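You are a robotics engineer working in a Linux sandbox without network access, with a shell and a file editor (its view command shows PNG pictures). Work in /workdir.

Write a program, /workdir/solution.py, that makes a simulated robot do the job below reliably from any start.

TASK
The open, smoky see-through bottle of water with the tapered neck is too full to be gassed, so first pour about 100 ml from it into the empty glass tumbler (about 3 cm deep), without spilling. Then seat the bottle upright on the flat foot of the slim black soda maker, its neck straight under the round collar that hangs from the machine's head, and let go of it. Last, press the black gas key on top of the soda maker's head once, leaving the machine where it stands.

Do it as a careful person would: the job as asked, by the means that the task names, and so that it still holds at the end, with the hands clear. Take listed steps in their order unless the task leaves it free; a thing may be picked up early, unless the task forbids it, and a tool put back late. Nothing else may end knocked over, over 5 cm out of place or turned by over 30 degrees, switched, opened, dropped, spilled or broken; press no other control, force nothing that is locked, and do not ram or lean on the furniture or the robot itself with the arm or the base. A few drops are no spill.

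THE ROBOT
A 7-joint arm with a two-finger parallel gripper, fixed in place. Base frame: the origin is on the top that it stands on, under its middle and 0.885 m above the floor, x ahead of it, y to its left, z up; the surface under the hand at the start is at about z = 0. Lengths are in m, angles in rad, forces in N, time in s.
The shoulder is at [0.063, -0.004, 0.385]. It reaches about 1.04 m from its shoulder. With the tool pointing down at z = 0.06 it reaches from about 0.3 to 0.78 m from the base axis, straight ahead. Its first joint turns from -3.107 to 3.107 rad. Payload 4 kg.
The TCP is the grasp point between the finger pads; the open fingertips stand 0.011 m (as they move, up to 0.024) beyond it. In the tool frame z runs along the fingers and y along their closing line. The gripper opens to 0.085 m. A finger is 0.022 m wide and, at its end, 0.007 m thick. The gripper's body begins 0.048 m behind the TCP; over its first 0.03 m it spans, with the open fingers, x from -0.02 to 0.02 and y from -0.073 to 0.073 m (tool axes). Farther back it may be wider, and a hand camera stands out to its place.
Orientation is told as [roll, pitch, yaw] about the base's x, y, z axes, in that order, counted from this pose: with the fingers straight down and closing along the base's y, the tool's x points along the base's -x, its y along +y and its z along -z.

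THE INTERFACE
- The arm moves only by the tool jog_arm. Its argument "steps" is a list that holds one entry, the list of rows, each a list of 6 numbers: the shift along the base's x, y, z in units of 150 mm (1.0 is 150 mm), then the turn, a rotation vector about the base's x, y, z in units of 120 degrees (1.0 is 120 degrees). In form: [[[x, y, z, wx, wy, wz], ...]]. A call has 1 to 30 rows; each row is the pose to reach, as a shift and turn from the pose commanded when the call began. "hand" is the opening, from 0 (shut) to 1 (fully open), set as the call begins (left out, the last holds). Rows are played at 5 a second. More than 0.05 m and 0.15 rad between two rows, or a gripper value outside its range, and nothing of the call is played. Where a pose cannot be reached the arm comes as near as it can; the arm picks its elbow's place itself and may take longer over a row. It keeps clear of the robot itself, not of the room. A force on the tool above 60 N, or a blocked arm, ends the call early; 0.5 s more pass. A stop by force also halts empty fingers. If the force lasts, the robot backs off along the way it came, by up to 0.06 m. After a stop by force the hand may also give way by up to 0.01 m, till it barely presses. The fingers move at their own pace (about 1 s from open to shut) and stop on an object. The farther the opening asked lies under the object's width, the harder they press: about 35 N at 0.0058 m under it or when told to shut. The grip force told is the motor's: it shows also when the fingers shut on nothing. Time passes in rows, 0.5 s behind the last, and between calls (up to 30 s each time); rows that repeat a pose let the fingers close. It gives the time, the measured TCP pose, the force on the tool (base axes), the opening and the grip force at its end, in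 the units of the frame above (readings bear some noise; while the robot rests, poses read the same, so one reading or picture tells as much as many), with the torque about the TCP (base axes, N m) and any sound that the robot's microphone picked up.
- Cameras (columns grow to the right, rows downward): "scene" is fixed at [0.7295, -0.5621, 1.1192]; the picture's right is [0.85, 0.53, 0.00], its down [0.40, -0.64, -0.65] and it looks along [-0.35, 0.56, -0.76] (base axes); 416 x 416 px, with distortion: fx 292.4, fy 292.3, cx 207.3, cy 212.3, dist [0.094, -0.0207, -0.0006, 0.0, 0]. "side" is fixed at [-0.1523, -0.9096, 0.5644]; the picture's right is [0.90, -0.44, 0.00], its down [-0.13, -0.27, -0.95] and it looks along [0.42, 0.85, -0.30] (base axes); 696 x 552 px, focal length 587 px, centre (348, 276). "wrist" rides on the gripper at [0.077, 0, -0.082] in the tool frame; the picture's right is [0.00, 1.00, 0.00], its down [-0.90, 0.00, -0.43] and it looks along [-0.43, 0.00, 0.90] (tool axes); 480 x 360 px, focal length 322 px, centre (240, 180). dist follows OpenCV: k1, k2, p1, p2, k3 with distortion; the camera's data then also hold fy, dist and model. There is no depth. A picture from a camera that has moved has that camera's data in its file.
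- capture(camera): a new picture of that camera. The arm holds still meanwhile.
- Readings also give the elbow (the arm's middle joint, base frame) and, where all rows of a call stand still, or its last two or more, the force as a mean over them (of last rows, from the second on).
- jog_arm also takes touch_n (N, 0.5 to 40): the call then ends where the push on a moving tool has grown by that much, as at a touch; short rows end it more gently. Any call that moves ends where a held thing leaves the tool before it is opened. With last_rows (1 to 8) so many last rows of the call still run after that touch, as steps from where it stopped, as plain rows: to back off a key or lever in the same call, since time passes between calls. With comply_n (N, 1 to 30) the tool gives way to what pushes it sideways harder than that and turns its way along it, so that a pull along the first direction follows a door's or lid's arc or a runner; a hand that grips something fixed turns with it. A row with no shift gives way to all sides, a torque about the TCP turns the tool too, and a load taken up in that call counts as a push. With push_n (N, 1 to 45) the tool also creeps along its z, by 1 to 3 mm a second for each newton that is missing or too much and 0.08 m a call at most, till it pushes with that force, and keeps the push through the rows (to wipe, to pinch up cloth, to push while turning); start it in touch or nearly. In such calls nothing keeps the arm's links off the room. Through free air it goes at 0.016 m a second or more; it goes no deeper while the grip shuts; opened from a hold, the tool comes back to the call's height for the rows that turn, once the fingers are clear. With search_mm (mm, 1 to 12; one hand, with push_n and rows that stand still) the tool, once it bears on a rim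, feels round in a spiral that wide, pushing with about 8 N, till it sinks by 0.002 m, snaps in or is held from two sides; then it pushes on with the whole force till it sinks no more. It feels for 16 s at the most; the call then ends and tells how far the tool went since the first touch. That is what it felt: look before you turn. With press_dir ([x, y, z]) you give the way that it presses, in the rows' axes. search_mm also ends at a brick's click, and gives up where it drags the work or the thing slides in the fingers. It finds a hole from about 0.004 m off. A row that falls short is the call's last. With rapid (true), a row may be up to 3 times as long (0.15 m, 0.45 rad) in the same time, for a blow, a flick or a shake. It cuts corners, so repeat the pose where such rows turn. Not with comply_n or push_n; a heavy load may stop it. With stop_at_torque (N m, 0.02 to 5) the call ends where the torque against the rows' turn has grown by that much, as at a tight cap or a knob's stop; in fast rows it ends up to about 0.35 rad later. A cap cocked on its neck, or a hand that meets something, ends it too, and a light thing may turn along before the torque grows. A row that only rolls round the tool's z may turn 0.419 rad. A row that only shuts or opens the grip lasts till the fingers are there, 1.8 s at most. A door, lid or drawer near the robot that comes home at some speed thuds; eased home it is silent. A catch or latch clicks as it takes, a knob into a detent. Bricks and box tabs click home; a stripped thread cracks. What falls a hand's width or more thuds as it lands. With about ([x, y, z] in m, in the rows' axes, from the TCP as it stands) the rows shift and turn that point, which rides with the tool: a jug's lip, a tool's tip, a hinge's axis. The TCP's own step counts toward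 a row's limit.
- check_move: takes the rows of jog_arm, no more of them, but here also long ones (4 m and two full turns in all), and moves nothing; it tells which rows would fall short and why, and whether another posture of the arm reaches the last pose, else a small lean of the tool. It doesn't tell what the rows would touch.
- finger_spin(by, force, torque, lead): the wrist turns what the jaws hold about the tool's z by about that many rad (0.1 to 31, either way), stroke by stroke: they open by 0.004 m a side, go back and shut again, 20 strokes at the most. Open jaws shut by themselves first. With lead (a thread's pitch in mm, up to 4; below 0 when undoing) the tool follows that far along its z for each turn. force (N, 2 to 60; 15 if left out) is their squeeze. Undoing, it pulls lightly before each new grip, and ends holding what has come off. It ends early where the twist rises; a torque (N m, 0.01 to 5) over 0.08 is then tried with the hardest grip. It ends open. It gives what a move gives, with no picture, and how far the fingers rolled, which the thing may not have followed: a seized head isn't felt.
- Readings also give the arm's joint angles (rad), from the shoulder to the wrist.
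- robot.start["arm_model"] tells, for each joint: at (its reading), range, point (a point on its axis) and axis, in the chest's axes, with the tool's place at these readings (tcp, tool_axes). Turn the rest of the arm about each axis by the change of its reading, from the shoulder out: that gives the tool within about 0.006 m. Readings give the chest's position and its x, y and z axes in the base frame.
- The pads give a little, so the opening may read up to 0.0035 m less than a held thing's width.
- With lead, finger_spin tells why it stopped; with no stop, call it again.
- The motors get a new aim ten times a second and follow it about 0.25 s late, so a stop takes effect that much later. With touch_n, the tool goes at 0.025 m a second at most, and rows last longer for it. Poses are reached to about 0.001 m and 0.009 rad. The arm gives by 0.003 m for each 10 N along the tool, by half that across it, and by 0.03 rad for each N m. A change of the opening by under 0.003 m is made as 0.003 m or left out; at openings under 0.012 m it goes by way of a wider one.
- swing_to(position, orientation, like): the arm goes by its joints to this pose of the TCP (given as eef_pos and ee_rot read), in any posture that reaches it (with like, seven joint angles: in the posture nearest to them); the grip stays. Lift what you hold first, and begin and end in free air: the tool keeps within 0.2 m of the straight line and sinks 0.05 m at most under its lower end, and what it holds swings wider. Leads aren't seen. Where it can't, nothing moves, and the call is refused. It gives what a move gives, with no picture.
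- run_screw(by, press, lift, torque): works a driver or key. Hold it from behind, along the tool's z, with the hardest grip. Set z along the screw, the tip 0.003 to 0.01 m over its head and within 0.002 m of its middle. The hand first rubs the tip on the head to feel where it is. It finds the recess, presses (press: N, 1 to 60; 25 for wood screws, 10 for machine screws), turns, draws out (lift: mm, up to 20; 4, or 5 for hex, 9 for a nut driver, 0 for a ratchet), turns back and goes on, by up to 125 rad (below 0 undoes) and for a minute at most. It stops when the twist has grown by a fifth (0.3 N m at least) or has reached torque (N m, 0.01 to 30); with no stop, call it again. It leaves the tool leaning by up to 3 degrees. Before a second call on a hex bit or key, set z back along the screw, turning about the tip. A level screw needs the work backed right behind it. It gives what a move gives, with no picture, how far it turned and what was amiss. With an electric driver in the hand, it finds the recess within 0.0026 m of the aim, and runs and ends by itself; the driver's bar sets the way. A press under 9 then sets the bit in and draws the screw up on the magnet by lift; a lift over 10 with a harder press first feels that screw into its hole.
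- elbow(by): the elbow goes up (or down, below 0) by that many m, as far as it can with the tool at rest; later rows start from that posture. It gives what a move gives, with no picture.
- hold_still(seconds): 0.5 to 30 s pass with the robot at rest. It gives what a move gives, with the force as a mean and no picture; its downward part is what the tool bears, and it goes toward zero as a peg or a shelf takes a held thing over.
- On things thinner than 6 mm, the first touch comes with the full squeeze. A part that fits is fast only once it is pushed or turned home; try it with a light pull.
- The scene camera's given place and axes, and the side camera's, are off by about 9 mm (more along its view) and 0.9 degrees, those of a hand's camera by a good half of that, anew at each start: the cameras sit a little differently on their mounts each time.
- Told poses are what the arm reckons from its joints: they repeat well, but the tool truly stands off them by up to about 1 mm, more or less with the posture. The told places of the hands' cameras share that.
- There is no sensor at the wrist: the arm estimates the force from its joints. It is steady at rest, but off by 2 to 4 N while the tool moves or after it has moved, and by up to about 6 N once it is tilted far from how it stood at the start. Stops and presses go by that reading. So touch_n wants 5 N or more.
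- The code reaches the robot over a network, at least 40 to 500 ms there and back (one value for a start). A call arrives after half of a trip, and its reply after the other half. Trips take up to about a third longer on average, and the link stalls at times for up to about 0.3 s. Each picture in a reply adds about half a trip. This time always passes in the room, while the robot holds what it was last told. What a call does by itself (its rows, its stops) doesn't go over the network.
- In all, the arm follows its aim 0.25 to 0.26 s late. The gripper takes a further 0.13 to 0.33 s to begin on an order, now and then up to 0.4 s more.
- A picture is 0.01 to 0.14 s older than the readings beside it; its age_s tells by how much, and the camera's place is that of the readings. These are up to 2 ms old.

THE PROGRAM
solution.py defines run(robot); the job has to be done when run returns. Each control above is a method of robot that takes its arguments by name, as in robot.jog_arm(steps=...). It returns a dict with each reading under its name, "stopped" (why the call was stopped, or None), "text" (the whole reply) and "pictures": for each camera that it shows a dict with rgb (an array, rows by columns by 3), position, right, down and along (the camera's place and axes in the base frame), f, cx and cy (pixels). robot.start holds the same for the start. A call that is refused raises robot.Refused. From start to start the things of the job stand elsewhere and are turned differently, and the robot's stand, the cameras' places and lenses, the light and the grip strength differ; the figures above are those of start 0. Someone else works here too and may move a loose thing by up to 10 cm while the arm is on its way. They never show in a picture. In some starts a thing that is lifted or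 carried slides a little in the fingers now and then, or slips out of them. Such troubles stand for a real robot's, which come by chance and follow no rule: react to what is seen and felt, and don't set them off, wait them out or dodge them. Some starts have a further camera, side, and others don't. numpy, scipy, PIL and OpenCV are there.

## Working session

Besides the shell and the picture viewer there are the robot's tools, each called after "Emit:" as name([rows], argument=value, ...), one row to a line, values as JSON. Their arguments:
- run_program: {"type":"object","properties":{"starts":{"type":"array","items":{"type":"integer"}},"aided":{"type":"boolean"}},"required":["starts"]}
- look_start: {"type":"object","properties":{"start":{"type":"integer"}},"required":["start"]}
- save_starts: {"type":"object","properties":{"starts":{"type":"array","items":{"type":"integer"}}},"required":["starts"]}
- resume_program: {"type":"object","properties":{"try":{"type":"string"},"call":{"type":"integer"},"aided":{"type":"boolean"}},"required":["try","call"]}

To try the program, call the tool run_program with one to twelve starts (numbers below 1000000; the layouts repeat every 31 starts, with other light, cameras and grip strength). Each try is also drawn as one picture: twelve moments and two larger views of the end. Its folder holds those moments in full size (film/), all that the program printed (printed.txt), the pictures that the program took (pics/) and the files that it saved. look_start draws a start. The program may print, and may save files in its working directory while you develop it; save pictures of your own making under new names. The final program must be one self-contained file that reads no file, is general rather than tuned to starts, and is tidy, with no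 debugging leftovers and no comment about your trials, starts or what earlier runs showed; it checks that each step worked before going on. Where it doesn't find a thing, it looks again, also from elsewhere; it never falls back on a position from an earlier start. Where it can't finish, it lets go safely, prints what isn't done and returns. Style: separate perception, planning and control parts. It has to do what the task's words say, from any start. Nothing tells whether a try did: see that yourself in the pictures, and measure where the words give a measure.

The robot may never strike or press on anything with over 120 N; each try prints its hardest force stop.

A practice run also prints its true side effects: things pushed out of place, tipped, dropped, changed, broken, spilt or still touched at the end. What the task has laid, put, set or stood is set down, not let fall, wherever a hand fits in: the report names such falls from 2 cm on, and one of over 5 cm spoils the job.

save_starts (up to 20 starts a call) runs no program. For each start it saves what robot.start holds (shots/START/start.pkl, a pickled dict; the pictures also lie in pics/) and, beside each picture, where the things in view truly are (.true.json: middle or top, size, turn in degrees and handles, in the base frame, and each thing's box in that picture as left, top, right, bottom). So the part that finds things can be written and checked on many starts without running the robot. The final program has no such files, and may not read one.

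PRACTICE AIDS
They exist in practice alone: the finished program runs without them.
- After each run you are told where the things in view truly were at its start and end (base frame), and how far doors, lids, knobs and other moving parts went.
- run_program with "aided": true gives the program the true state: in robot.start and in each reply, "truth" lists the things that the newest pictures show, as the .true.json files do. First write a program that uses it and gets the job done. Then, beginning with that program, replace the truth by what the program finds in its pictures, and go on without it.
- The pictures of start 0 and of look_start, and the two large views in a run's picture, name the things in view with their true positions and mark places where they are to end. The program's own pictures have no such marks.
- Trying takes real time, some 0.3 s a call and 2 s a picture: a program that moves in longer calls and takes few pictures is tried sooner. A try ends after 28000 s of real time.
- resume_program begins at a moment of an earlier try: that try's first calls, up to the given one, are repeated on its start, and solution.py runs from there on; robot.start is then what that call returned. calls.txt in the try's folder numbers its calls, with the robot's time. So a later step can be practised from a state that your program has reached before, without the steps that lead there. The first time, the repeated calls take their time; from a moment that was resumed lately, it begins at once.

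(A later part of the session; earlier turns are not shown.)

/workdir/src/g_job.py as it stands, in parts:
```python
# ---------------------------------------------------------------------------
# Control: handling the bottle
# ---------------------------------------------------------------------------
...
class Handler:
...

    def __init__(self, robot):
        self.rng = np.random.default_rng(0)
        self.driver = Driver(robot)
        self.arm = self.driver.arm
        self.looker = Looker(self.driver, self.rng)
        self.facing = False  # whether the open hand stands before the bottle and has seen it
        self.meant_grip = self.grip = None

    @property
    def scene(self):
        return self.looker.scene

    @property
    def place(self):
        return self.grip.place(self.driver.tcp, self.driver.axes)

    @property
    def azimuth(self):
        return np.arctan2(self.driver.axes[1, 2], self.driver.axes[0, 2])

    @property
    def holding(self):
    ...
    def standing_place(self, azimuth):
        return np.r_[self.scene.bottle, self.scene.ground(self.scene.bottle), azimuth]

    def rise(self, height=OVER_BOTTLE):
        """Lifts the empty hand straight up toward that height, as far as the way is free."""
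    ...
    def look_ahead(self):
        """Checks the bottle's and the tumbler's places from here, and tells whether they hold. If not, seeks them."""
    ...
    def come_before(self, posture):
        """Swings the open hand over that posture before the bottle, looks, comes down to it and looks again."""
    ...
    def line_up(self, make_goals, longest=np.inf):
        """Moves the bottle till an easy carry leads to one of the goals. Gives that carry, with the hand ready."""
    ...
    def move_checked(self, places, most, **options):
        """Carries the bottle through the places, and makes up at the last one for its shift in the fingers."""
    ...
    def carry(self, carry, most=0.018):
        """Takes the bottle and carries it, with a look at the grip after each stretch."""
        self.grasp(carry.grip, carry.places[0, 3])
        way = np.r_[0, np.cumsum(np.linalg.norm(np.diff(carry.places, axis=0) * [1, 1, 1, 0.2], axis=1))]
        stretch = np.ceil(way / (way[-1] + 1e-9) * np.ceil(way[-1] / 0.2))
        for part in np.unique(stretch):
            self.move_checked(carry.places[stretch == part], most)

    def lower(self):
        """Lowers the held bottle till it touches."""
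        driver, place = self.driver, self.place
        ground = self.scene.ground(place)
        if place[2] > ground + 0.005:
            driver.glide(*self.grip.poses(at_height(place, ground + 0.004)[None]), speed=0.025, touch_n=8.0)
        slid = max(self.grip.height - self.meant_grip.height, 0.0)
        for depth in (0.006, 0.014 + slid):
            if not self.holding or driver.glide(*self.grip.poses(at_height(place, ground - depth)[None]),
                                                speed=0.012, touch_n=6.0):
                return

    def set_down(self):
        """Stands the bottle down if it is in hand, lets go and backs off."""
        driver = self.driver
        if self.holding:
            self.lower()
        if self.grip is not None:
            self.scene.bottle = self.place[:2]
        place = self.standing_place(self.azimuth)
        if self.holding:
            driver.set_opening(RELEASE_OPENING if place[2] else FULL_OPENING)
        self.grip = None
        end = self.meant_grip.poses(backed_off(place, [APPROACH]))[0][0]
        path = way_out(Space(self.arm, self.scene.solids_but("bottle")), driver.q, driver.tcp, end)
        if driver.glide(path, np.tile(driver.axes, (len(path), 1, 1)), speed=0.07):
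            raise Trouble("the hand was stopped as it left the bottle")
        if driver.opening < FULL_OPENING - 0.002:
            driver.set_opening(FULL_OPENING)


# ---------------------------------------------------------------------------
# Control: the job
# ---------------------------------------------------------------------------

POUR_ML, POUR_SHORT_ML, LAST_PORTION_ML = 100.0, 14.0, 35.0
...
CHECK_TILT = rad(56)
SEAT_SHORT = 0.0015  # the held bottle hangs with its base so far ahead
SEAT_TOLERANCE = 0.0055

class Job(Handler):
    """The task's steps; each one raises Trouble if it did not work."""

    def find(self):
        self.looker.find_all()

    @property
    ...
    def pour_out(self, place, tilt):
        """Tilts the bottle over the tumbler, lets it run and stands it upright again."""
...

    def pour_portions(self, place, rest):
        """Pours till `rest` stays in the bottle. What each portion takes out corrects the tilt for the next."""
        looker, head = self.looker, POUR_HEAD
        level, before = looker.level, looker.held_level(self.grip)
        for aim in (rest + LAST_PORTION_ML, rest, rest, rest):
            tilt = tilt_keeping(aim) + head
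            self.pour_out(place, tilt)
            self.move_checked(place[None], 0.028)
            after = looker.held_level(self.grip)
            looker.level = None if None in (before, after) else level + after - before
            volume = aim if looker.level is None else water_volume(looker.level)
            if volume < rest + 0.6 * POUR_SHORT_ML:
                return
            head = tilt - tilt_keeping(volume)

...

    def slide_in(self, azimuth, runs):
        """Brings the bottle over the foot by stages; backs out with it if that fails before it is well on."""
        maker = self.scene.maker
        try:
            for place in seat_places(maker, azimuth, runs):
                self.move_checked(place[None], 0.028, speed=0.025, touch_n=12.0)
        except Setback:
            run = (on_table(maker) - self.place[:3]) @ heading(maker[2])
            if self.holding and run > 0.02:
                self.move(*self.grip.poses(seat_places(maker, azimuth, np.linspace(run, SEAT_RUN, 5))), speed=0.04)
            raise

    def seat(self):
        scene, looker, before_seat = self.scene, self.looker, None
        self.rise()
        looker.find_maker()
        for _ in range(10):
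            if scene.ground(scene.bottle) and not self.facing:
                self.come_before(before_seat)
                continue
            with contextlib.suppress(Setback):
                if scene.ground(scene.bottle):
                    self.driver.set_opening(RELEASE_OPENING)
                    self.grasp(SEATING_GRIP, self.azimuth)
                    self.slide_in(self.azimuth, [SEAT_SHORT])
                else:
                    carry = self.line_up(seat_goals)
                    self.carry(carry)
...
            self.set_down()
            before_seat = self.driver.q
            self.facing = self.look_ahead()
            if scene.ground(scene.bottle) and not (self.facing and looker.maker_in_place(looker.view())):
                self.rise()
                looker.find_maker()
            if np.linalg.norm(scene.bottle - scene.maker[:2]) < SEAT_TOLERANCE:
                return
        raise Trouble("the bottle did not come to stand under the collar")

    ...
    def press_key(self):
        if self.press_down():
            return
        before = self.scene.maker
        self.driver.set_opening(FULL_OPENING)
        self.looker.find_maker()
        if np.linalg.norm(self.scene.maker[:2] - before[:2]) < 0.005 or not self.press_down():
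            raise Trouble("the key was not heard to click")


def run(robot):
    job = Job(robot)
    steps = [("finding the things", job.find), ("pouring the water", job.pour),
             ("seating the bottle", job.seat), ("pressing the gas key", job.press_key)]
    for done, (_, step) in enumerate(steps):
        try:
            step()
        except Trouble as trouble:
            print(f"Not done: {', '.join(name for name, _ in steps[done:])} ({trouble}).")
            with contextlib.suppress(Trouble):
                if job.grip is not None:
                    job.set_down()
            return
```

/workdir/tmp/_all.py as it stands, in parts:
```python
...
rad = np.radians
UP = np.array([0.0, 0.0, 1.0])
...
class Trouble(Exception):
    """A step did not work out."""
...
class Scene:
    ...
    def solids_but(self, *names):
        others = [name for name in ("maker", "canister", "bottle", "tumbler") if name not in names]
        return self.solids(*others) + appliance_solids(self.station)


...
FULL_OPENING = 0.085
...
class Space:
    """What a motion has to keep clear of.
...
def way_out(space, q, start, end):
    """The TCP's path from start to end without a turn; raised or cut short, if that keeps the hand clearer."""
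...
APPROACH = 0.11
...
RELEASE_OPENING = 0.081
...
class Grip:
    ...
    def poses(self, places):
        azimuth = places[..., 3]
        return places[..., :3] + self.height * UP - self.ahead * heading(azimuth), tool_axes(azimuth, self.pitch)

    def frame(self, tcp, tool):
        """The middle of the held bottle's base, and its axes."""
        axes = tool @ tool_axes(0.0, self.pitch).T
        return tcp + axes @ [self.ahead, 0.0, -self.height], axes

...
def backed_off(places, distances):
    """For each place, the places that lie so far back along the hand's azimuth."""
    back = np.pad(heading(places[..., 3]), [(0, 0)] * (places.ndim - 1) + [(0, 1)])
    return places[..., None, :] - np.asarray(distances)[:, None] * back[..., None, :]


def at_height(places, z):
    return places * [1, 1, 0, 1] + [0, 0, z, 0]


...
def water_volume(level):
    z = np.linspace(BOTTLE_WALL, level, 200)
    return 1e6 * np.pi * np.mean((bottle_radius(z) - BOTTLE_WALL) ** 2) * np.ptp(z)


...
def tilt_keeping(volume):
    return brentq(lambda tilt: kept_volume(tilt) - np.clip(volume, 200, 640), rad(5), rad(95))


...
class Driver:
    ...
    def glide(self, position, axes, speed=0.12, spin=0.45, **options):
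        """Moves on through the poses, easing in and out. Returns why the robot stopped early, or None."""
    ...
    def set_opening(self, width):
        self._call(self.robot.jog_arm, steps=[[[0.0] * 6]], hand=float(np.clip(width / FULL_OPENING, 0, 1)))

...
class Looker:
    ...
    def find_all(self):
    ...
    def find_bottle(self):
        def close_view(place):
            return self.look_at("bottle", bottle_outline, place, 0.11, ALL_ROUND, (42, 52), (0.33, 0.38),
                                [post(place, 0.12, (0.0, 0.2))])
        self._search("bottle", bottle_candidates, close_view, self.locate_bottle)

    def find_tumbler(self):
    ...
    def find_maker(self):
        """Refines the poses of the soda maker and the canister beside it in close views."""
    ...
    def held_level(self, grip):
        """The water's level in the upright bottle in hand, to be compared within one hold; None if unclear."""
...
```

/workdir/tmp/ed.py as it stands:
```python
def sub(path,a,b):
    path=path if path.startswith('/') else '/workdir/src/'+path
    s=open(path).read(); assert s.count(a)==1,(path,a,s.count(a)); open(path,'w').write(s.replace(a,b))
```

```bash
cd /workdir && python - <<'E'
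exec(open('/workdir/tmp/ed.py').read())
s=open('src/g_job.py').read()
a=s.index('    def lower(self):'); b=s.index('# ---------------------------------------------------------------------------\n# Control: the job')
s=s[:a]+'''    def lower(self):
        """Lowers the held bottle, upright, till it touches."""
        driver, place = self.driver, self.place
        ground = self.scene.ground(place)
        if self.tilted > rad(20):
            driver.glide(*self.grip.poses(at_height(place, ground + 0.03)[None]), speed=0.04, spin=0.3)
        if self.place[2] > ground + 0.007 and driver.glide(*self.grip.poses(at_height(place, ground + 0.005)[None]),
                                                           speed=0.025, touch_n=8.0):
            return
        if self.holding and self.place[2] > ground + 0.002:
            driver.glide(driver.tcp - 0.02 * UP, driver.axes, speed=0.012, touch_n=6.0)

    def set_down(self):
        """Stands the bottle down if it is in hand, lets go and backs off."""
        driver = self.driver
        if self.holding:
            self.lower()
        if self.grip is not None:
            self.scene.bottle = self.place[:2]
            driver.set_opening(RELEASE_OPENING if self.scene.ground(self.scene.bottle) else FULL_OPENING)
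            self.grip = None
        end = self.meant_grip.poses(backed_off(self.standing_place(self.azimuth), [APPROACH]))[0][0]
        path = way_out(Space(self.arm, self.scene.solids_but("bottle")), driver.q, driver.tcp, end)
        if driver.glide(path, np.tile(driver.axes, (len(path), 1, 1)), speed=0.07):
            raise Trouble("the hand was stopped as it left the bottle")
        self.left_from = driver.q
        self.open_hand()

    def open_hand(self):
        if self.driver.opening < FULL_OPENING - 0.002:
            self.driver.set_opening(FULL_OPENING)

    def stand_clear(self):
        """Lets go safely and lifts the hand, as far as that works."""
        with contextlib.suppress(Trouble):
            if self.grip is not None:
                self.set_down()
            if self.scene.station is not None:
                self.rise()


'''+s[b:]
open('src/g_job.py','w').write(s)
sub('g_job.py','''    @property
    def tilted(self):
        return np.arccos(np.clip(self.grip.frame(self.driver.tcp, self.driver.axes)[1][2, 2], -1, 1))

''','')
sub('g_job.py','''    @property
    def holding(self):''','''    @property
    def tilted(self):
        return np.arccos(np.clip(self.grip.frame(self.driver.tcp, self.driver.axes)[1][2, 2], -1, 1))

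    @property
    def holding(self):''')
sub('g_job.py','''        self.meant_grip = self.grip = None
''','''        self.meant_grip = self.grip = None
        self.left_from = None  # the posture in which the hand last backed off from the bottle
''')
sub('g_job.py','self.move_checked(carry.places[stretch == part], most)','self.move_checked(carry.places[stretch == part], most, speed=0.065, spin=0.3)')
s=open('src/g_job.py').read()
a=s.index('    def pour_portions('); b=s.index('    def slide_in(')
s=s[:a]+'''    def pour_portions(self, place):
        """Pours till the rest stays in the bottle. What each portion takes out corrects the tilt for the next."""
        looker, head = self.looker, POUR_HEAD
        level, before = looker.level, looker.held_level(self.grip)
        for aim in self.rest + np.array([LAST_PORTION_ML, 0.0, 0.0, 0.0]):
            tilt = tilt_keeping(aim) + head
            self.pour_out(place, tilt)
            self.move_checked(place[None], 0.028)
            after = looker.held_level(self.grip)
            looker.level = None if None in (before, after) else level + after - before
            volume = aim if looker.level is None else water_volume(looker.level)
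            if volume < self.rest + 0.6 * POUR_SHORT_ML:
                return
            head = tilt - tilt_keeping(volume)

    def pour(self):
        """Pours, and measures what is left in the bottle once it stands again."""
        for attempt in itertools.count():
            if self.rest is not None and water_volume(self.looker.level) < self.rest + POUR_SHORT_ML:
                return
            if attempt == 12:
                raise Trouble("too little water came out")
            carry = self.line_up(pour_goals, longest=0.1)
            if self.rest is None:
                self.rest = water_volume(self.looker.level) - POUR_ML
            with contextlib.suppress(Setback):
                self.carry(carry, 0.008 if attempt < 3 else 0.02)
                self.pour_portions(carry.places[-1])
            self.set_down()
            self.facing = self.look_ahead()

'''+s[b:]
a=s.index('def run(robot):')
s=s[:a]+'''def run(robot):
    job = Job(robot)
    steps = [("finding the things", job.find, 1), ("pouring the water", job.pour, 2),
             ("seating the bottle", job.seat, 2), ("pressing the gas key", job.press_key, 1)]
    for done, (_, step, tries) in enumerate(steps):
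        try:
            job.attempt(step, tries)
        except Trouble as trouble:
            job.stand_clear()
            print(f"Not done: {', '.join(name for name, _, _ in steps[done:])} ({trouble}).")
            return
'''
open('src/g_job.py','w').write(s)
sub('g_job.py','''    def find(self):
        self.looker.find_all()
''','''    def __init__(self, robot):
        super().__init__(robot)
        self.rest = None  # the water that is to stay in the bottle

    def attempt(self, step, tries):
        """Does a step. If it fails and tries are left, looks at the loose things anew and repeats it."""
        for _ in range(tries - 1):
            with contextlib.suppress(Trouble):
                return step()
            self.stand_clear()
            self.open_hand()
            self.looker.find_bottle()
            self.looker.find_tumbler()
        return step()

    def find(self):
        self.looker.find_all()
''')
sub('g_job.py','''        scene, looker, before_seat = self.scene, self.looker, None
''','''        scene, looker = self.scene, self.looker
''')
sub('g_job.py','self.come_before(before_seat)','self.come_before(self.left_from)')
sub('g_job.py','''            before_seat = self.driver.q
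''','')
sub('g_job.py','''        self.driver.set_opening(FULL_OPENING)
        self.looker.find_maker()''','''        self.open_hand()
        self.looker.find_maker()''')
E
sed -n '/def slide_in/,/^def run/p' src/g_job.py
```

```text
    def slide_in(self, azimuth, runs):
        """Brings the bottle over the foot by stages; backs out with it if that fails before it is well on."""
        maker = self.scene.maker
        try:
            for place in seat_places(maker, azimuth, runs):
                self.move_checked(place[None], 0.028, speed=0.025, touch_n=12.0)
        except Setback:
            run = (on_table(maker) - self.place[:3]) @ heading(maker[2])
            if self.holding and run > 0.02:
                self.move(*self.grip.poses(seat_places(maker, azimuth, np.linspace(run, SEAT_RUN, 5))), speed=0.04)
            raise

    def seat(self):
        scene, looker = self.scene, self.looker
        self.rise()
        looker.find_maker()
        for _ in range(10):
            if scene.ground(scene.bottle) and not self.facing:
                self.come_before(self.left_from)
                continue
            with contextlib.suppress(Setback):
                if scene.ground(scene.bottle):
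                    self.driver.set_opening(RELEASE_OPENING)
                    self.grasp(SEATING_GRIP, self.azimuth)
                    self.slide_in(self.azimuth, [SEAT_SHORT])
                else:
                    carry = self.line_up(seat_goals)
                    self.carry(carry)
                    self.slide_in(carry.places[-1, 3], [SEAT_RUN, 0.08, 0.05, SEAT_SHORT])
            self.set_down()
            self.facing = self.look_ahead()
            if scene.ground(scene.bottle) and not (self.facing and looker.maker_in_place(looker.view())):
                self.rise()
                looker.find_maker()
            if np.linalg.norm(scene.bottle - scene.maker[:2]) < SEAT_TOLERANCE:
                return
        raise Trouble("the bottle did not come to stand under the collar")

    def press_down(self):
        """Presses with the shut fingertips where the key should be, till it clicks. Tells whether it did."""
        driver = self.driver
        self.rise(KEY_TOP[2] + 0.08)
        driver.set_opening(0.0)
        position, axes, cost = key_poses(self.scene.maker, [0.05, 0.01, -0.015, -0.024])
        route, k = route_to_any(Space(self.arm, self.scene.solids_but(), 0.0), driver.q, position[:, 0], axes[:, 0],
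                                self.rng, cost, margin=0.02)
        driver.swing(route)
        driver.glide(position[k, 1], axes[k, 1], speed=0.05)
        clicks = driver.clicks
        for deeper, force in ((2, 26.0), (3, 12.0)):
            if driver.clicks == clicks:
                driver.glide(position[k, deeper], axes[k, deeper], speed=0.012, touch_n=force)
        driver.glide(position[k, 0], axes[k, 0], speed=0.06)
        self.rise(KEY_TOP[2] + 0.18)
        return driver.clicks > clicks

    def press_key(self):
        if self.press_down():
            return
        before = self.scene.maker
        self.open_hand()
        self.looker.find_maker()
        if np.linalg.norm(self.scene.maker[:2] - before[:2]) < 0.005 or not self.press_down():
            raise Trouble("the key was not heard to click")


def run(robot):
```

```bash
cd /workdir && ls src tmp runs && wc -l src/*.py && cat build.py && cat src/a_head.py src/b_shapes.py
```

```text
runs:
002_start0
003_start0
004_start9
005_start0
005_start11
005_start14
005_start2
005_start3
005_start5
005_start6
005_start8
006_start0
007_start0
007_start1
007_start2
007_start3
007_start5
007_start6
008_start0
009_start0
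009_start16
009_start7
009_start9
010_start0
010_start16
011_start1
011_start2
011_start3
011_start5
011_start8
011_start9
012_start10
012_start11
012_start12
012_start4
012_start6
012_start7
013_start13
013_start14
013_start15
013_start17
013_start18
013_start19
014_start31
014_start34
014_start39
014_start40
014_start42
014_start44

src:
a_head.py
b_shapes.py
c_see.py
c_see2.py
c_see3.py
d_plan.py
e_motion.py
f_look.py
g_job.py

tmp:
B.py
L.sh
__pycache__
_all.py
ba0.py
ba1.py
cal1.py
cam0.py
collect.py
corr0.npy
corr11.npy
corr14.npy
corr2.npy
corr3.npy
corr5.npy
corr6.npy
corr8.npy
corr9.npy
ctl.py
d1.py
d2.py
d3.py
d4.py
d5.py
d6.py
dev.py
draw0.py
ed.py
g1.py
g2.py
g3.py
h0.py
h1.py
h10.py
h11.py
h12.py
h2.py
h3.py
h4.py
h5.py
h6.py
h7.py
h8.py
h9.py
kin0.py
lib0.py
log.py
m0.npy
m1.py
m11.npy
m14.npy
m2.npy
m2.py
m3.npy
m5.npy
m6.npy
m6_0.npy
m6_11.npy
m6_14.npy
m6_2.npy
m6_3.npy
m6_5.npy
m6_6.npy
m6_8.npy
m8.npy
o1.txt
o2.txt
ov.py
ov2.py
p1.py
p2.py
p3.py
p4.py
p5.py
p6.py
p7.py
p8.py
q1.py
q2.py
q3.py
q4.py
r0.py
r1.py
r2.py
s1.py
s2.py
s3.py
s4.py
s5.py
s6.py
s7.pkl
s7.py
sc0.png
sc12.png
sc18.png
sc6.png
src_013
t1.py
t2.py
t3.py
t4.py
t5.py
t6.py
t7.py
t8.py
t9.py
v.png
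w1.py
w2.py
w3.py
w4.py
x1.py
   67 src/a_head.py
  124 src/b_shapes.py
  300 src/c_see.py
  136 src/c_see2.py
  107 src/c_see3.py
  491 src/d_plan.py
   80 src/e_motion.py
  201 src/f_look.py
  386 src/g_job.py
 1892 total
import sys,glob
parts=sorted(glob.glob('/workdir/src/*.py'))
def source(extra=()):
    return ''.join(open(p).read() for p in list(parts)+list(extra))
if __name__=='__main__':
    open('/workdir/solution.py','w').write(source(sys.argv[1:]).rstrip()+'\n')
"""Pour about 100 ml from the soda bottle into the tumbler, seat the bottle in
the soda maker and press its gas key.

Parts: shapes (sizes of the things), perception (pictures to places and water
level), planning (places to collision-free motions) and control (the job).
Lengths are in m, angles in rad, volumes in ml.
"""
import contextlib
import copy
import itertools
import warnings
from dataclasses import astuple, dataclass, field, replace

import cv2
import numpy as np
from scipy import ndimage
from scipy.optimize import brentq, least_squares
from scipy.spatial.transform import Rotation, Slerp

rad = np.radians
UP = np.array([0.0, 0.0, 1.0])
TOOL_DOWN = np.diag([-1.0, 1.0, -1.0])


class Trouble(Exception):
    """A step did not work out."""


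def unit(v):
    return v / np.maximum(np.linalg.norm(v, axis=-1, keepdims=True), 1e-12)


def wrap(angle):
    return (angle + np.pi) % (2 * np.pi) - np.pi


def turn(rotvec):
    return Rotation.from_rotvec(rotvec).as_matrix()


def rotvec_of(matrix):
    return Rotation.from_matrix(matrix).as_rotvec()


def heading(azimuth):
    """Level unit vectors."""
    return np.stack([np.cos(azimuth), np.sin(azimuth), np.zeros_like(azimuth, float)], -1)


def on_table(xy, z=0.0):
    return np.array([xy[0], xy[1], z])


def placed(points, pose):
    """Points of a thing's own frame in the base frame; pose is (x, y, yaw)."""
    return np.asarray(points, float) @ turn(pose[2] * UP).T + on_table(pose)


def tool_axes(azimuth, pitch, roll=0.0):
    """Tool axes with the fingers toward azimuth, pitched down, the camera on top at roll 0."""
    azimuth, pitch, roll = np.broadcast_arrays(azimuth, pitch, roll)
    ahead, c, s = heading(azimuth), np.cos(pitch)[..., None], np.sin(pitch)[..., None]
    z, top = c * ahead - s * UP, s * ahead + c * UP
    x = np.cos(roll)[..., None] * top + np.sin(roll)[..., None] * np.cross(z, top)
    return np.stack([x, np.cross(z, x), z], -1)


# ---------------------------------------------------------------------------
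# Shapes
# ---------------------------------------------------------------------------

BOTTLE_HEIGHT, SHOULDER_HEIGHT = 0.222, 0.14
BODY_RADIUS, NECK_RADIUS, BOTTLE_WALL = 0.038, 0.0168, 0.002
BOTTLE_PROFILE = np.array([(0.0, BODY_RADIUS), (SHOULDER_HEIGHT, BODY_RADIUS), (0.19, NECK_RADIUS),
                           (BOTTLE_HEIGHT, NECK_RADIUS)])
TUMBLER_RADIUS, RIM_RADIUS, TUMBLER_HEIGHT = 0.04, 0.0386, 0.092
CANISTER_RADIUS, CANISTER_HEIGHT = 0.048, 0.22

# The soda maker's frame: origin on the table under the collar, x into the machine.
FOOT_TOP, COLLAR_BOTTOM = 0.016, 0.248
KEY_TOP = np.array([0.025, 0.0, 0.345])


def bottle_radius(z):
    return np.interp(z, *BOTTLE_PROFILE.T)


def bottle_slope(z):
    return (bottle_radius(z + 1e-4) - bottle_radius(z - 1e-4)) / 2e-4


def block(x, y, z, pose=(0.0, 0.0, 0.0)):
    """A box by its spans in a thing's frame, as (x, y, yaw, half x, half y, rounding, bottom, top)."""
    middle = placed([np.mean(x), np.mean(y), 0.0], pose)
    return (*middle[:2], pose[2], np.ptp(x) / 2, np.ptp(y) / 2, 0.0, *z)


def post(xy, radius, z):
    """An upright cylinder, in the same form as a block."""
    return (xy[0], xy[1], 0.0, 0.0, 0.0, radius, *z)


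def soda_maker_solids(pose):
    return [block((-0.06, 0.15), (-0.049, 0.049), (0.0, FOOT_TOP), pose),
            block((0.055, 0.15), (-0.058, 0.05), (0.0, 0.335), pose),
            block((0.095, 0.135), (-0.04, 0.04), (0.335, 0.38), pose),
            block((-0.03, 0.1), (-0.03, 0.03), (0.29, 0.335), pose),
            post(pose, 0.028, (COLLAR_BOTTOM, 0.29))]


def appliance_solids(pose):
    """The ice maker with its lid's tab, the coffee machine, and the socket block with its leads.

    They make up one drinks station, whose frame is that of the soda maker's bay.
    """
    return [block((-0.12, 0.14), (0.072, 0.472), (0.0, 0.42), pose),
            block((-0.025, 0.045), (0.05, 0.072), (0.4, 0.415), pose),
            block((-0.355, -0.09), (0.47, 0.665), (0.0, 0.36), pose),
            block((-0.388, -0.336), (0.22, 0.425), (0.0, 0.122), pose),
            block((-0.336, -0.1), (0.34, 0.47), (0.0, 0.11), pose)]


def unfit_ground(pose):
    """Where the bottle must not come to stand: beyond the table's edges and on the station's cable."""
    spans = [((-3.0, 3.0), (-3.0, -0.2)), ((-3.0, 3.0), (0.55, 3.0)), ((-3.0, -1.13), (-3.0, 3.0)),
             ((0.33, 3.0), (-3.0, 3.0)), ((-0.45, -0.38), (0.32, 0.44)), ((-0.48, -0.44), (0.44, 0.55))]
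    return [block(x, y, (-1.0, 0.05), pose) for x, y in spans]


def bottle_solids(xy):
    return [post(xy, bottle_radius(z), (0.0, top))
            for z, top in ((0.0, 0.155), (0.155, 0.172), (0.172, 0.19), (0.19, BOTTLE_HEIGHT))]


@dataclass
class Scene:
    """Where the things stand: the station and the soda maker by (x, y, yaw), the others by (x, y)."""
    station: np.ndarray = None
    maker: np.ndarray = None
    canister: np.ndarray = None
    bottle: np.ndarray = None
    tumbler: np.ndarray = None

    def solids(self, *names):
        shapes = {"maker": soda_maker_solids, "bottle": bottle_solids,
                  "canister": lambda xy: [post(xy, CANISTER_RADIUS, (0.0, CANISTER_HEIGHT))],
                  "tumbler": lambda xy: [post(xy, TUMBLER_RADIUS, (0.0, TUMBLER_HEIGHT))]}
        return [solid for name in names if getattr(self, name) is not None
                for solid in shapes[name](getattr(self, name))]

    def ground(self, xy):
        """The height at which a thing stands at this place."""
        return FOOT_TOP if distance_to(self.solids("maker")[:1], on_table(xy, FOOT_TOP / 2)) < 0 else 0.0

    def solids_but(self, *names):
        others = [name for name in ("maker", "canister", "bottle", "tumbler") if name not in names]
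        return self.solids(*others) + appliance_solids(self.station)


STAND_SOLIDS = [block((-0.087, 0.132), (-0.128, 0.222), (0.0, 0.1)),
                post((-0.048, 0.17), 0.03, (0.0, 0.8)),
                block((-0.145, -0.015), (0.13, 0.21), (0.785, 0.865))]
BASE_COLUMN = [post((0.06, 0.0), 0.05, (0.0, 0.31)), post((0.06, 0.0), 0.08, (0.31, 0.44))]
UNSEEN_SOLIDS = [block((0.2, 2.0), (-2.0, 2.0), (0.0, 0.43), (0.06, 0.0, k * np.pi / 2)) for k in range(4)]

# Balls that cover the arm, as (share of the link's length, radius).
UPPER_ARM = [(0.3, 0.06), (0.45, 0.05), (0.6, 0.055), (0.75, 0.065), (0.88, 0.072), (1.0, 0.075)]
FOREARM = [(0.18, 0.068), (0.36, 0.056), (0.54, 0.048), (0.7, 0.052), (0.85, 0.058), (1.0, 0.06)]
FULL_OPENING = 0.085
SHUT_TIP = np.array([-0.009, 0.0, 0.023])
CAMERA_PLACE, CAMERA_DIP = np.array([0.077, 0.0, -0.082]), rad(25.5)


def hand_balls(opening):
    """Balls (x, y, z, radius) in the tool frame that cover the hand at this opening."""
    inward = (FULL_OPENING - opening) / 2
    forward = np.sqrt(0.0666 ** 2 - (0.055 - inward) ** 2) - 0.0375
    balls = [(0, 0, -0.26, 0.052), (0, 0, -0.22, 0.044), (0, 0, -0.185, 0.042), (0, 0, -0.15, 0.042),
             (0, 0, -0.115, 0.04), (0, 0.018, -0.07, 0.024), (0, -0.018, -0.07, 0.024),
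             (0.055, 0.03, -0.155, 0.026), (0.055, -0.03, -0.155, 0.026),
             (0.052, 0, -0.115, 0.014), (0.082, 0, -0.094, 0.022),
             (-0.047, 0, -0.12, 0.022), (-0.047, 0, -0.097, 0.022)]
    for side in (-1, 1):
        balls += [(0, side * 0.056, -0.082, 0.016), (0, side * (0.06 - inward / 2), -0.06, 0.014)]
        for x in (-0.008, 0.008):
            balls += [(x, side * (0.0675 - inward), -0.04 + forward, 0.007),
                      (x * 0.7, side * (0.048 - inward), -0.018 + forward, 0.008),
                      (x * 0.7, side * (0.046 - inward), 0.004 + forward, 0.008)]
    return np.array(balls, float)
```

```bash
cd /workdir && cat src/g_job.py
```

```text
# ---------------------------------------------------------------------------
# Control: handling the bottle
# ---------------------------------------------------------------------------

OVER_BOTTLE = 0.25  # the TCP's height at which the hand clears the bottle's neck
MOST_SHIFT = 0.008  # of the bottle, for a plan to hold


class Setback(Trouble):
    """The bottle has to be set down and taken anew."""


class Handler:
    """Takes, carries and sets down the bottle."""

    def __init__(self, robot):
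        self.rng = np.random.default_rng(0)
        self.driver = Driver(robot)
        self.arm = self.driver.arm
        self.looker = Looker(self.driver, self.rng)
        self.facing = False  # whether the open hand stands before the bottle and has seen it
        self.meant_grip = self.grip = None
        self.left_from = None  # the posture in which the hand last backed off from the bottle

    @property
    def scene(self):
        return self.looker.scene

    @property
    def place(self):
        return self.grip.place(self.driver.tcp, self.driver.axes)

    @property
    def azimuth(self):
        return np.arctan2(self.driver.axes[1, 2], self.driver.axes[0, 2])

    @property
    def tilted(self):
        return np.arccos(np.clip(self.grip.frame(self.driver.tcp, self.driver.axes)[1][2, 2], -1, 1))

    @property
    def holding(self):
        return self.grip is not None and self.driver.opening > 2 * BODY_RADIUS - 0.012

    def standing_place(self, azimuth):
        return np.r_[self.scene.bottle, self.scene.ground(self.scene.bottle), azimuth]

    def rise(self, height=OVER_BOTTLE):
        """Lifts the empty hand straight up toward that height, as far as the way is free."""
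        driver, self.facing = self.driver, False
        top = way_up(Space(self.arm, self.scene.solids_but(), driver.opening), driver.q, height)
        if top is not None:
            lift = np.ptp(self.arm.forward(np.array([driver.q, top]))[0][:, 2])
            if driver.glide(driver.tcp + lift * UP, driver.axes):
                raise Trouble("the empty hand met something")

    def look_ahead(self):
        """Checks the bottle's and the tumbler's places from here, and tells whether they hold. If not, seeks them."""
        looker, view = self.looker, self.looker.view()
        seen = looker.locate_bottle(view)
        looker.check_tumbler(view, self.standing_place(0.0)[:3], np.eye(3))
        if seen and not looker.tumbler_doubted:
            return True
        self.rise()
        if not seen:
            looker.find_bottle()
        if looker.tumbler_doubted:
            looker.find_tumbler()
        return False

    def come_before(self, posture):
        """Swings the open hand over that posture before the bottle, looks, comes down to it and looks again."""
        driver, bottle = self.driver, self.scene.bottle
        self.rise()
        space = Space(self.arm, self.scene.solids_but())
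        top = way_up(space, posture, OVER_BOTTLE)
        route = joint_route(space, driver.q, posture if top is None else top, self.rng)
        if route is None:
            return
        driver.swing(route)
        if top is not None:
            if not self.look_ahead() or np.linalg.norm(self.scene.bottle - bottle) > MOST_SHIFT:
                return
            position, axes = self.arm.forward(posture)[:2]
            if driver.glide(position + 0.025 * UP, axes) or driver.glide(position, axes, speed=0.025, touch_n=9.0):
                self.looker.tumbler_doubted = True
        self.facing = self.look_ahead()

    def plan(self, goals):
        """The best carry to one of the goals, if possible from where the hand is; None if there is none."""
        def carry_from(azimuth):
            starts = grasp_starts(self.arm, self.scene, goals.grip, self.driver.q, self.rng, azimuth)
            return plan_carry(goals.grip.space(self.arm, self.scene), starts, goals, self.rng)

        best, here = carry_from(None), carry_from(self.azimuth) if self.facing else None
        if here is not None and (best is None or here.cost < best.cost + 2.0):
            return replace(here, before=None)
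        return best

    def face_bottle(self, carry):
        """Brings the hand before the bottle. Tells whether the carry still fits what is seen from there."""
        if carry.before is not None:
            self.come_before(carry.before)
        shift = self.scene.bottle - carry.places[0, :2]
        carry.places[:, :2] += np.linspace(1, 0, len(carry.places))[:, None] * shift
        return self.facing and np.linalg.norm(shift) < MOST_SHIFT

    def line_up(self, make_goals, longest=np.inf):
        """Moves the bottle till an easy carry leads to one of the goals. Gives that carry, with the hand ready."""
        staged = 0
        for _ in range(14):
            goals = make_goals(self.arm, self.scene, self.rng)
            least = (goals.risks + goals.costs).min()
            if not np.isfinite(least):
                continue
            carry = self.plan(goals)
            last = carry is not None and (staged > 1 or carry.span < longest and carry.cost < least + 12)
            if not last:
                carry = self.plan(staging_goals(self.arm, self.scene, goals, self.rng)) or carry
            if carry is None or not self.face_bottle(carry):
                continue
            if last:
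                return carry
            with contextlib.suppress(Setback):
                self.carry(carry)
                staged += 1
            self.set_down()
            self.facing = self.look_ahead()
        raise Trouble("there is no free way for the bottle")

    def move(self, position, axes, **options):
        """Moves the held bottle through the tool's poses."""
        stop = self.driver.glide(position, axes, **options)
        if not self.holding:
            raise Setback("the bottle left the fingers")
        if stop:
            raise Setback(f"the bottle's motion was stopped ({stop})")

    def check_grip(self, most):
        """Follows up how the bottle lies in the fingers; it may slide down by `most`. Tells whether it has shifted."""
        shift = self.looker.held_shift(self.grip)
        if shift is None:
            raise Setback("the bottle is not seen in the fingers")
        shift = np.where(np.abs(shift) > [0.0025, np.inf, 0.0025, rad(3), np.inf], shift, 0.0)
        self.grip = self.grip.shifted(shift)
        if (np.abs(np.subtract(astuple(self.grip), astuple(self.meant_grip))) > [most, rad(7), 0.006]).any():
            raise Setback("the bottle slid in the fingers")
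        if self.looker.tumbler_doubted:
            raise Setback("the tumbler is not in its place")
        return shift.any()

    def move_checked(self, places, most, **options):
        """Carries the bottle through the places, and makes up at the last one for its shift in the fingers."""
        for _ in range(4):
            self.move(*self.grip.poses(places), **options)
            if not self.check_grip(most):
                return
            places, options = places[-1:], dict(options, speed=0.05)
        raise Setback("the bottle keeps sliding")

    def grasp(self, grip, azimuth):
        """Takes the bottle from before it, after a last look from close by."""
        driver, place = self.driver, self.standing_place(azimuth)
        self.facing, self.meant_grip = False, grip
        if (driver.glide(*grip.poses(backed_off(place, [APPROACH - 0.01, 0.065])))
                or not self.looker.locate_bottle(self.looker.view())
                or np.linalg.norm(self.scene.bottle - place[:2]) > MOST_SHIFT
                or driver.glide(*grip.poses(backed_off(self.standing_place(azimuth), [0.05, 0.0])), speed=0.05)):
            raise Setback("the bottle is not where it was")
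        driver.set_opening(0.0)
        self.grip = grip
        if abs(driver.opening - 2 * BODY_RADIUS) > 0.007:
            raise Setback("the fingers did not close on the bottle")

    def carry(self, carry, most=0.018):
        """Takes the bottle and carries it, with a look at the grip after each stretch."""
        self.grasp(carry.grip, carry.places[0, 3])
        way = np.r_[0, np.cumsum(np.linalg.norm(np.diff(carry.places, axis=0) * [1, 1, 1, 0.2], axis=1))]
        stretch = np.ceil(way / (way[-1] + 1e-9) * np.ceil(way[-1] / 0.2))
        for part in np.unique(stretch):
            self.move_checked(carry.places[stretch == part], most, speed=0.065, spin=0.3)

    def lower(self):
        """Lowers the held bottle, upright, till it touches."""
        driver, place = self.driver, self.place
        ground = self.scene.ground(place)
        if self.tilted > rad(20):
            driver.glide(*self.grip.poses(at_height(place, ground + 0.03)[None]), speed=0.04, spin=0.3)
        if self.place[2] > ground + 0.007 and driver.glide(*self.grip.poses(at_height(place, ground + 0.005)[None]),
                                                           speed=0.025, touch_n=8.0):
            return
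        if self.holding and self.place[2] > ground + 0.002:
            driver.glide(driver.tcp - 0.02 * UP, driver.axes, speed=0.012, touch_n=6.0)

    def set_down(self):
        """Stands the bottle down if it is in hand, lets go and backs off."""
        driver = self.driver
        if self.holding:
            self.lower()
        if self.grip is not None:
            self.scene.bottle = self.place[:2]
            driver.set_opening(RELEASE_OPENING if self.scene.ground(self.scene.bottle) else FULL_OPENING)
            self.grip = None
        end = self.meant_grip.poses(backed_off(self.standing_place(self.azimuth), [APPROACH]))[0][0]
        path = way_out(Space(self.arm, self.scene.solids_but("bottle")), driver.q, driver.tcp, end)
        if driver.glide(path, np.tile(driver.axes, (len(path), 1, 1)), speed=0.07):
            raise Trouble("the hand was stopped as it left the bottle")
        self.left_from = driver.q
        self.open_hand()

    def open_hand(self):
        if self.driver.opening < FULL_OPENING - 0.002:
            self.driver.set_opening(FULL_OPENING)

    def stand_clear(self):
        """Lets go safely and lifts the hand, as far as that works."""
        with contextlib.suppress(Trouble):
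            if self.grip is not None:
                self.set_down()
            if self.scene.station is not None:
                self.rise()


# ---------------------------------------------------------------------------
# Control: the job
# ---------------------------------------------------------------------------

POUR_ML, POUR_SHORT_ML, LAST_PORTION_ML = 100.0, 14.0, 35.0
POUR_HEAD = rad(1.9)  # the tilt that keeps the water running over the lip
CHECK_TILT = rad(56)
SEAT_SHORT = 0.0015  # the held bottle hangs with its base so far ahead
SEAT_TOLERANCE = 0.0055


class Job(Handler):
    """The task's steps; each one raises Trouble if it did not work."""

    def __init__(self, robot):
        super().__init__(robot)
        self.rest = None  # the water that is to stay in the bottle

    def attempt(self, step, tries):
        """Does a step. If it fails and tries are left, looks at the loose things anew and repeats it."""
        for _ in range(tries - 1):
            with contextlib.suppress(Trouble):
                return step()
            self.stand_clear()
            self.open_hand()
            self.looker.find_bottle()
            self.looker.find_tumbler()
        return step()

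    def find(self):
        self.looker.find_all()

    def tilt(self, place, end, **options):
        tilts = np.linspace(self.tilted, end, int(abs(end - self.tilted) / rad(3)) + 2)[1:]
        position, axes = pour_poses(self.grip, place[None], self.scene.tumbler, tilts)
        self.move(position[0], axes[0], **options)

    def pour_out(self, place, tilt):
        """Tilts the bottle over the tumbler, lets it run and stands it upright again."""
        dry = min(CHECK_TILT, tilt - rad(15))
        try:
            self.tilt(place, dry)
            self.check_grip(0.028)
            self.tilt(place, tilt - rad(9), spin=0.3)
            self.looker.forget_water()
            self.tilt(place, tilt - rad(0.7), spin=0.06)
            self.tilt(place, tilt, spin=0.03)
            self.driver.wait(5.0)
        finally:
            if self.tilted > dry + rad(2):
                self.tilt(place, dry)
                with contextlib.suppress(Setback):
                    self.check_grip(np.inf)
            self.tilt(place, 0.0)

    def pour_portions(self, place):
        """Pours till the rest stays in the bottle. What each portion takes out corrects the tilt for the next."""
        looker, head = self.looker, POUR_HEAD
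        level, before = looker.level, looker.held_level(self.grip)
        for aim in self.rest + np.array([LAST_PORTION_ML, 0.0, 0.0, 0.0]):
            tilt = tilt_keeping(aim) + head
            self.pour_out(place, tilt)
            self.move_checked(place[None], 0.028)
            after = looker.held_level(self.grip)
            looker.level = None if None in (before, after) else level + after - before
            volume = aim if looker.level is None else water_volume(looker.level)
            if volume < self.rest + 0.6 * POUR_SHORT_ML:
                return
            head = tilt - tilt_keeping(volume)

    def pour(self):
        """Pours, and measures what is left in the bottle once it stands again."""
        for attempt in itertools.count():
            if self.rest is not None and water_volume(self.looker.level) < self.rest + POUR_SHORT_ML:
                return
            if attempt == 12:
                raise Trouble("too little water came out")
            carry = self.line_up(pour_goals, longest=0.1)
            if self.rest is None:
                self.rest = water_volume(self.looker.level) - POUR_ML
            with contextlib.suppress(Setback):
                self.carry(carry, 0.008 if attempt < 3 else 0.02)
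                self.pour_portions(carry.places[-1])
            self.set_down()
            self.facing = self.look_ahead()

    def slide_in(self, azimuth, runs):
        """Brings the bottle over the foot by stages; backs out with it if that fails before it is well on."""
        maker = self.scene.maker
        try:
            for place in seat_places(maker, azimuth, runs):
                self.move_checked(place[None], 0.028, speed=0.025, touch_n=12.0)
        except Setback:
            run = (on_table(maker) - self.place[:3]) @ heading(maker[2])
            if self.holding and run > 0.02:
                self.move(*self.grip.poses(seat_places(maker, azimuth, np.linspace(run, SEAT_RUN, 5))), speed=0.04)
            raise

    def seat(self):
        scene, looker = self.scene, self.looker
        self.rise()
        looker.find_maker()
        for _ in range(10):
            if scene.ground(scene.bottle) and not self.facing:
                self.come_before(self.left_from)
                continue
            with contextlib.suppress(Setback):
                if scene.ground(scene.bottle):
                    self.driver.set_opening(RELEASE_OPENING)
                    self.grasp(SEATING_GRIP, self.azimuth)
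                    self.slide_in(self.azimuth, [SEAT_SHORT])
                else:
                    carry = self.line_up(seat_goals)
                    self.carry(carry)
                    self.slide_in(carry.places[-1, 3], [SEAT_RUN, 0.08, 0.05, SEAT_SHORT])
            self.set_down()
            self.facing = self.look_ahead()
            if scene.ground(scene.bottle) and not (self.facing and looker.maker_in_place(looker.view())):
                self.rise()
                looker.find_maker()
            if np.linalg.norm(scene.bottle - scene.maker[:2]) < SEAT_TOLERANCE:
                return
        raise Trouble("the bottle did not come to stand under the collar")

    def press_down(self):
        """Presses with the shut fingertips where the key should be, till it clicks. Tells whether it did."""
        driver = self.driver
        self.rise(KEY_TOP[2] + 0.08)
        driver.set_opening(0.0)
        position, axes, cost = key_poses(self.scene.maker, [0.05, 0.01, -0.015, -0.024])
        route, k = route_to_any(Space(self.arm, self.scene.solids_but(), 0.0), driver.q, position[:, 0], axes[:, 0],
                                self.rng, cost, margin=0.02)
        driver.swing(route)
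        driver.glide(position[k, 1], axes[k, 1], speed=0.05)
        clicks = driver.clicks
        for deeper, force in ((2, 26.0), (3, 12.0)):
            if driver.clicks == clicks:
                driver.glide(position[k, deeper], axes[k, deeper], speed=0.012, touch_n=force)
        driver.glide(position[k, 0], axes[k, 0], speed=0.06)
        self.rise(KEY_TOP[2] + 0.18)
        return driver.clicks > clicks

    def press_key(self):
        if self.press_down():
            return
        before = self.scene.maker
        self.open_hand()
        self.looker.find_maker()
        if np.linalg.norm(self.scene.maker[:2] - before[:2]) < 0.005 or not self.press_down():
            raise Trouble("the key was not heard to click")


def run(robot):
    job = Job(robot)
    steps = [("finding the things", job.find, 1), ("pouring the water", job.pour, 2),
             ("seating the bottle", job.seat, 2), ("pressing the gas key", job.press_key, 1)]
    for done, (_, step, tries) in enumerate(steps):
        try:
            job.attempt(step, tries)
        except Trouble as trouble:
            job.stand_clear()
            print(f"Not done: {', '.join(name for name, _, _ in steps[done:])} ({trouble}).")
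            return
```

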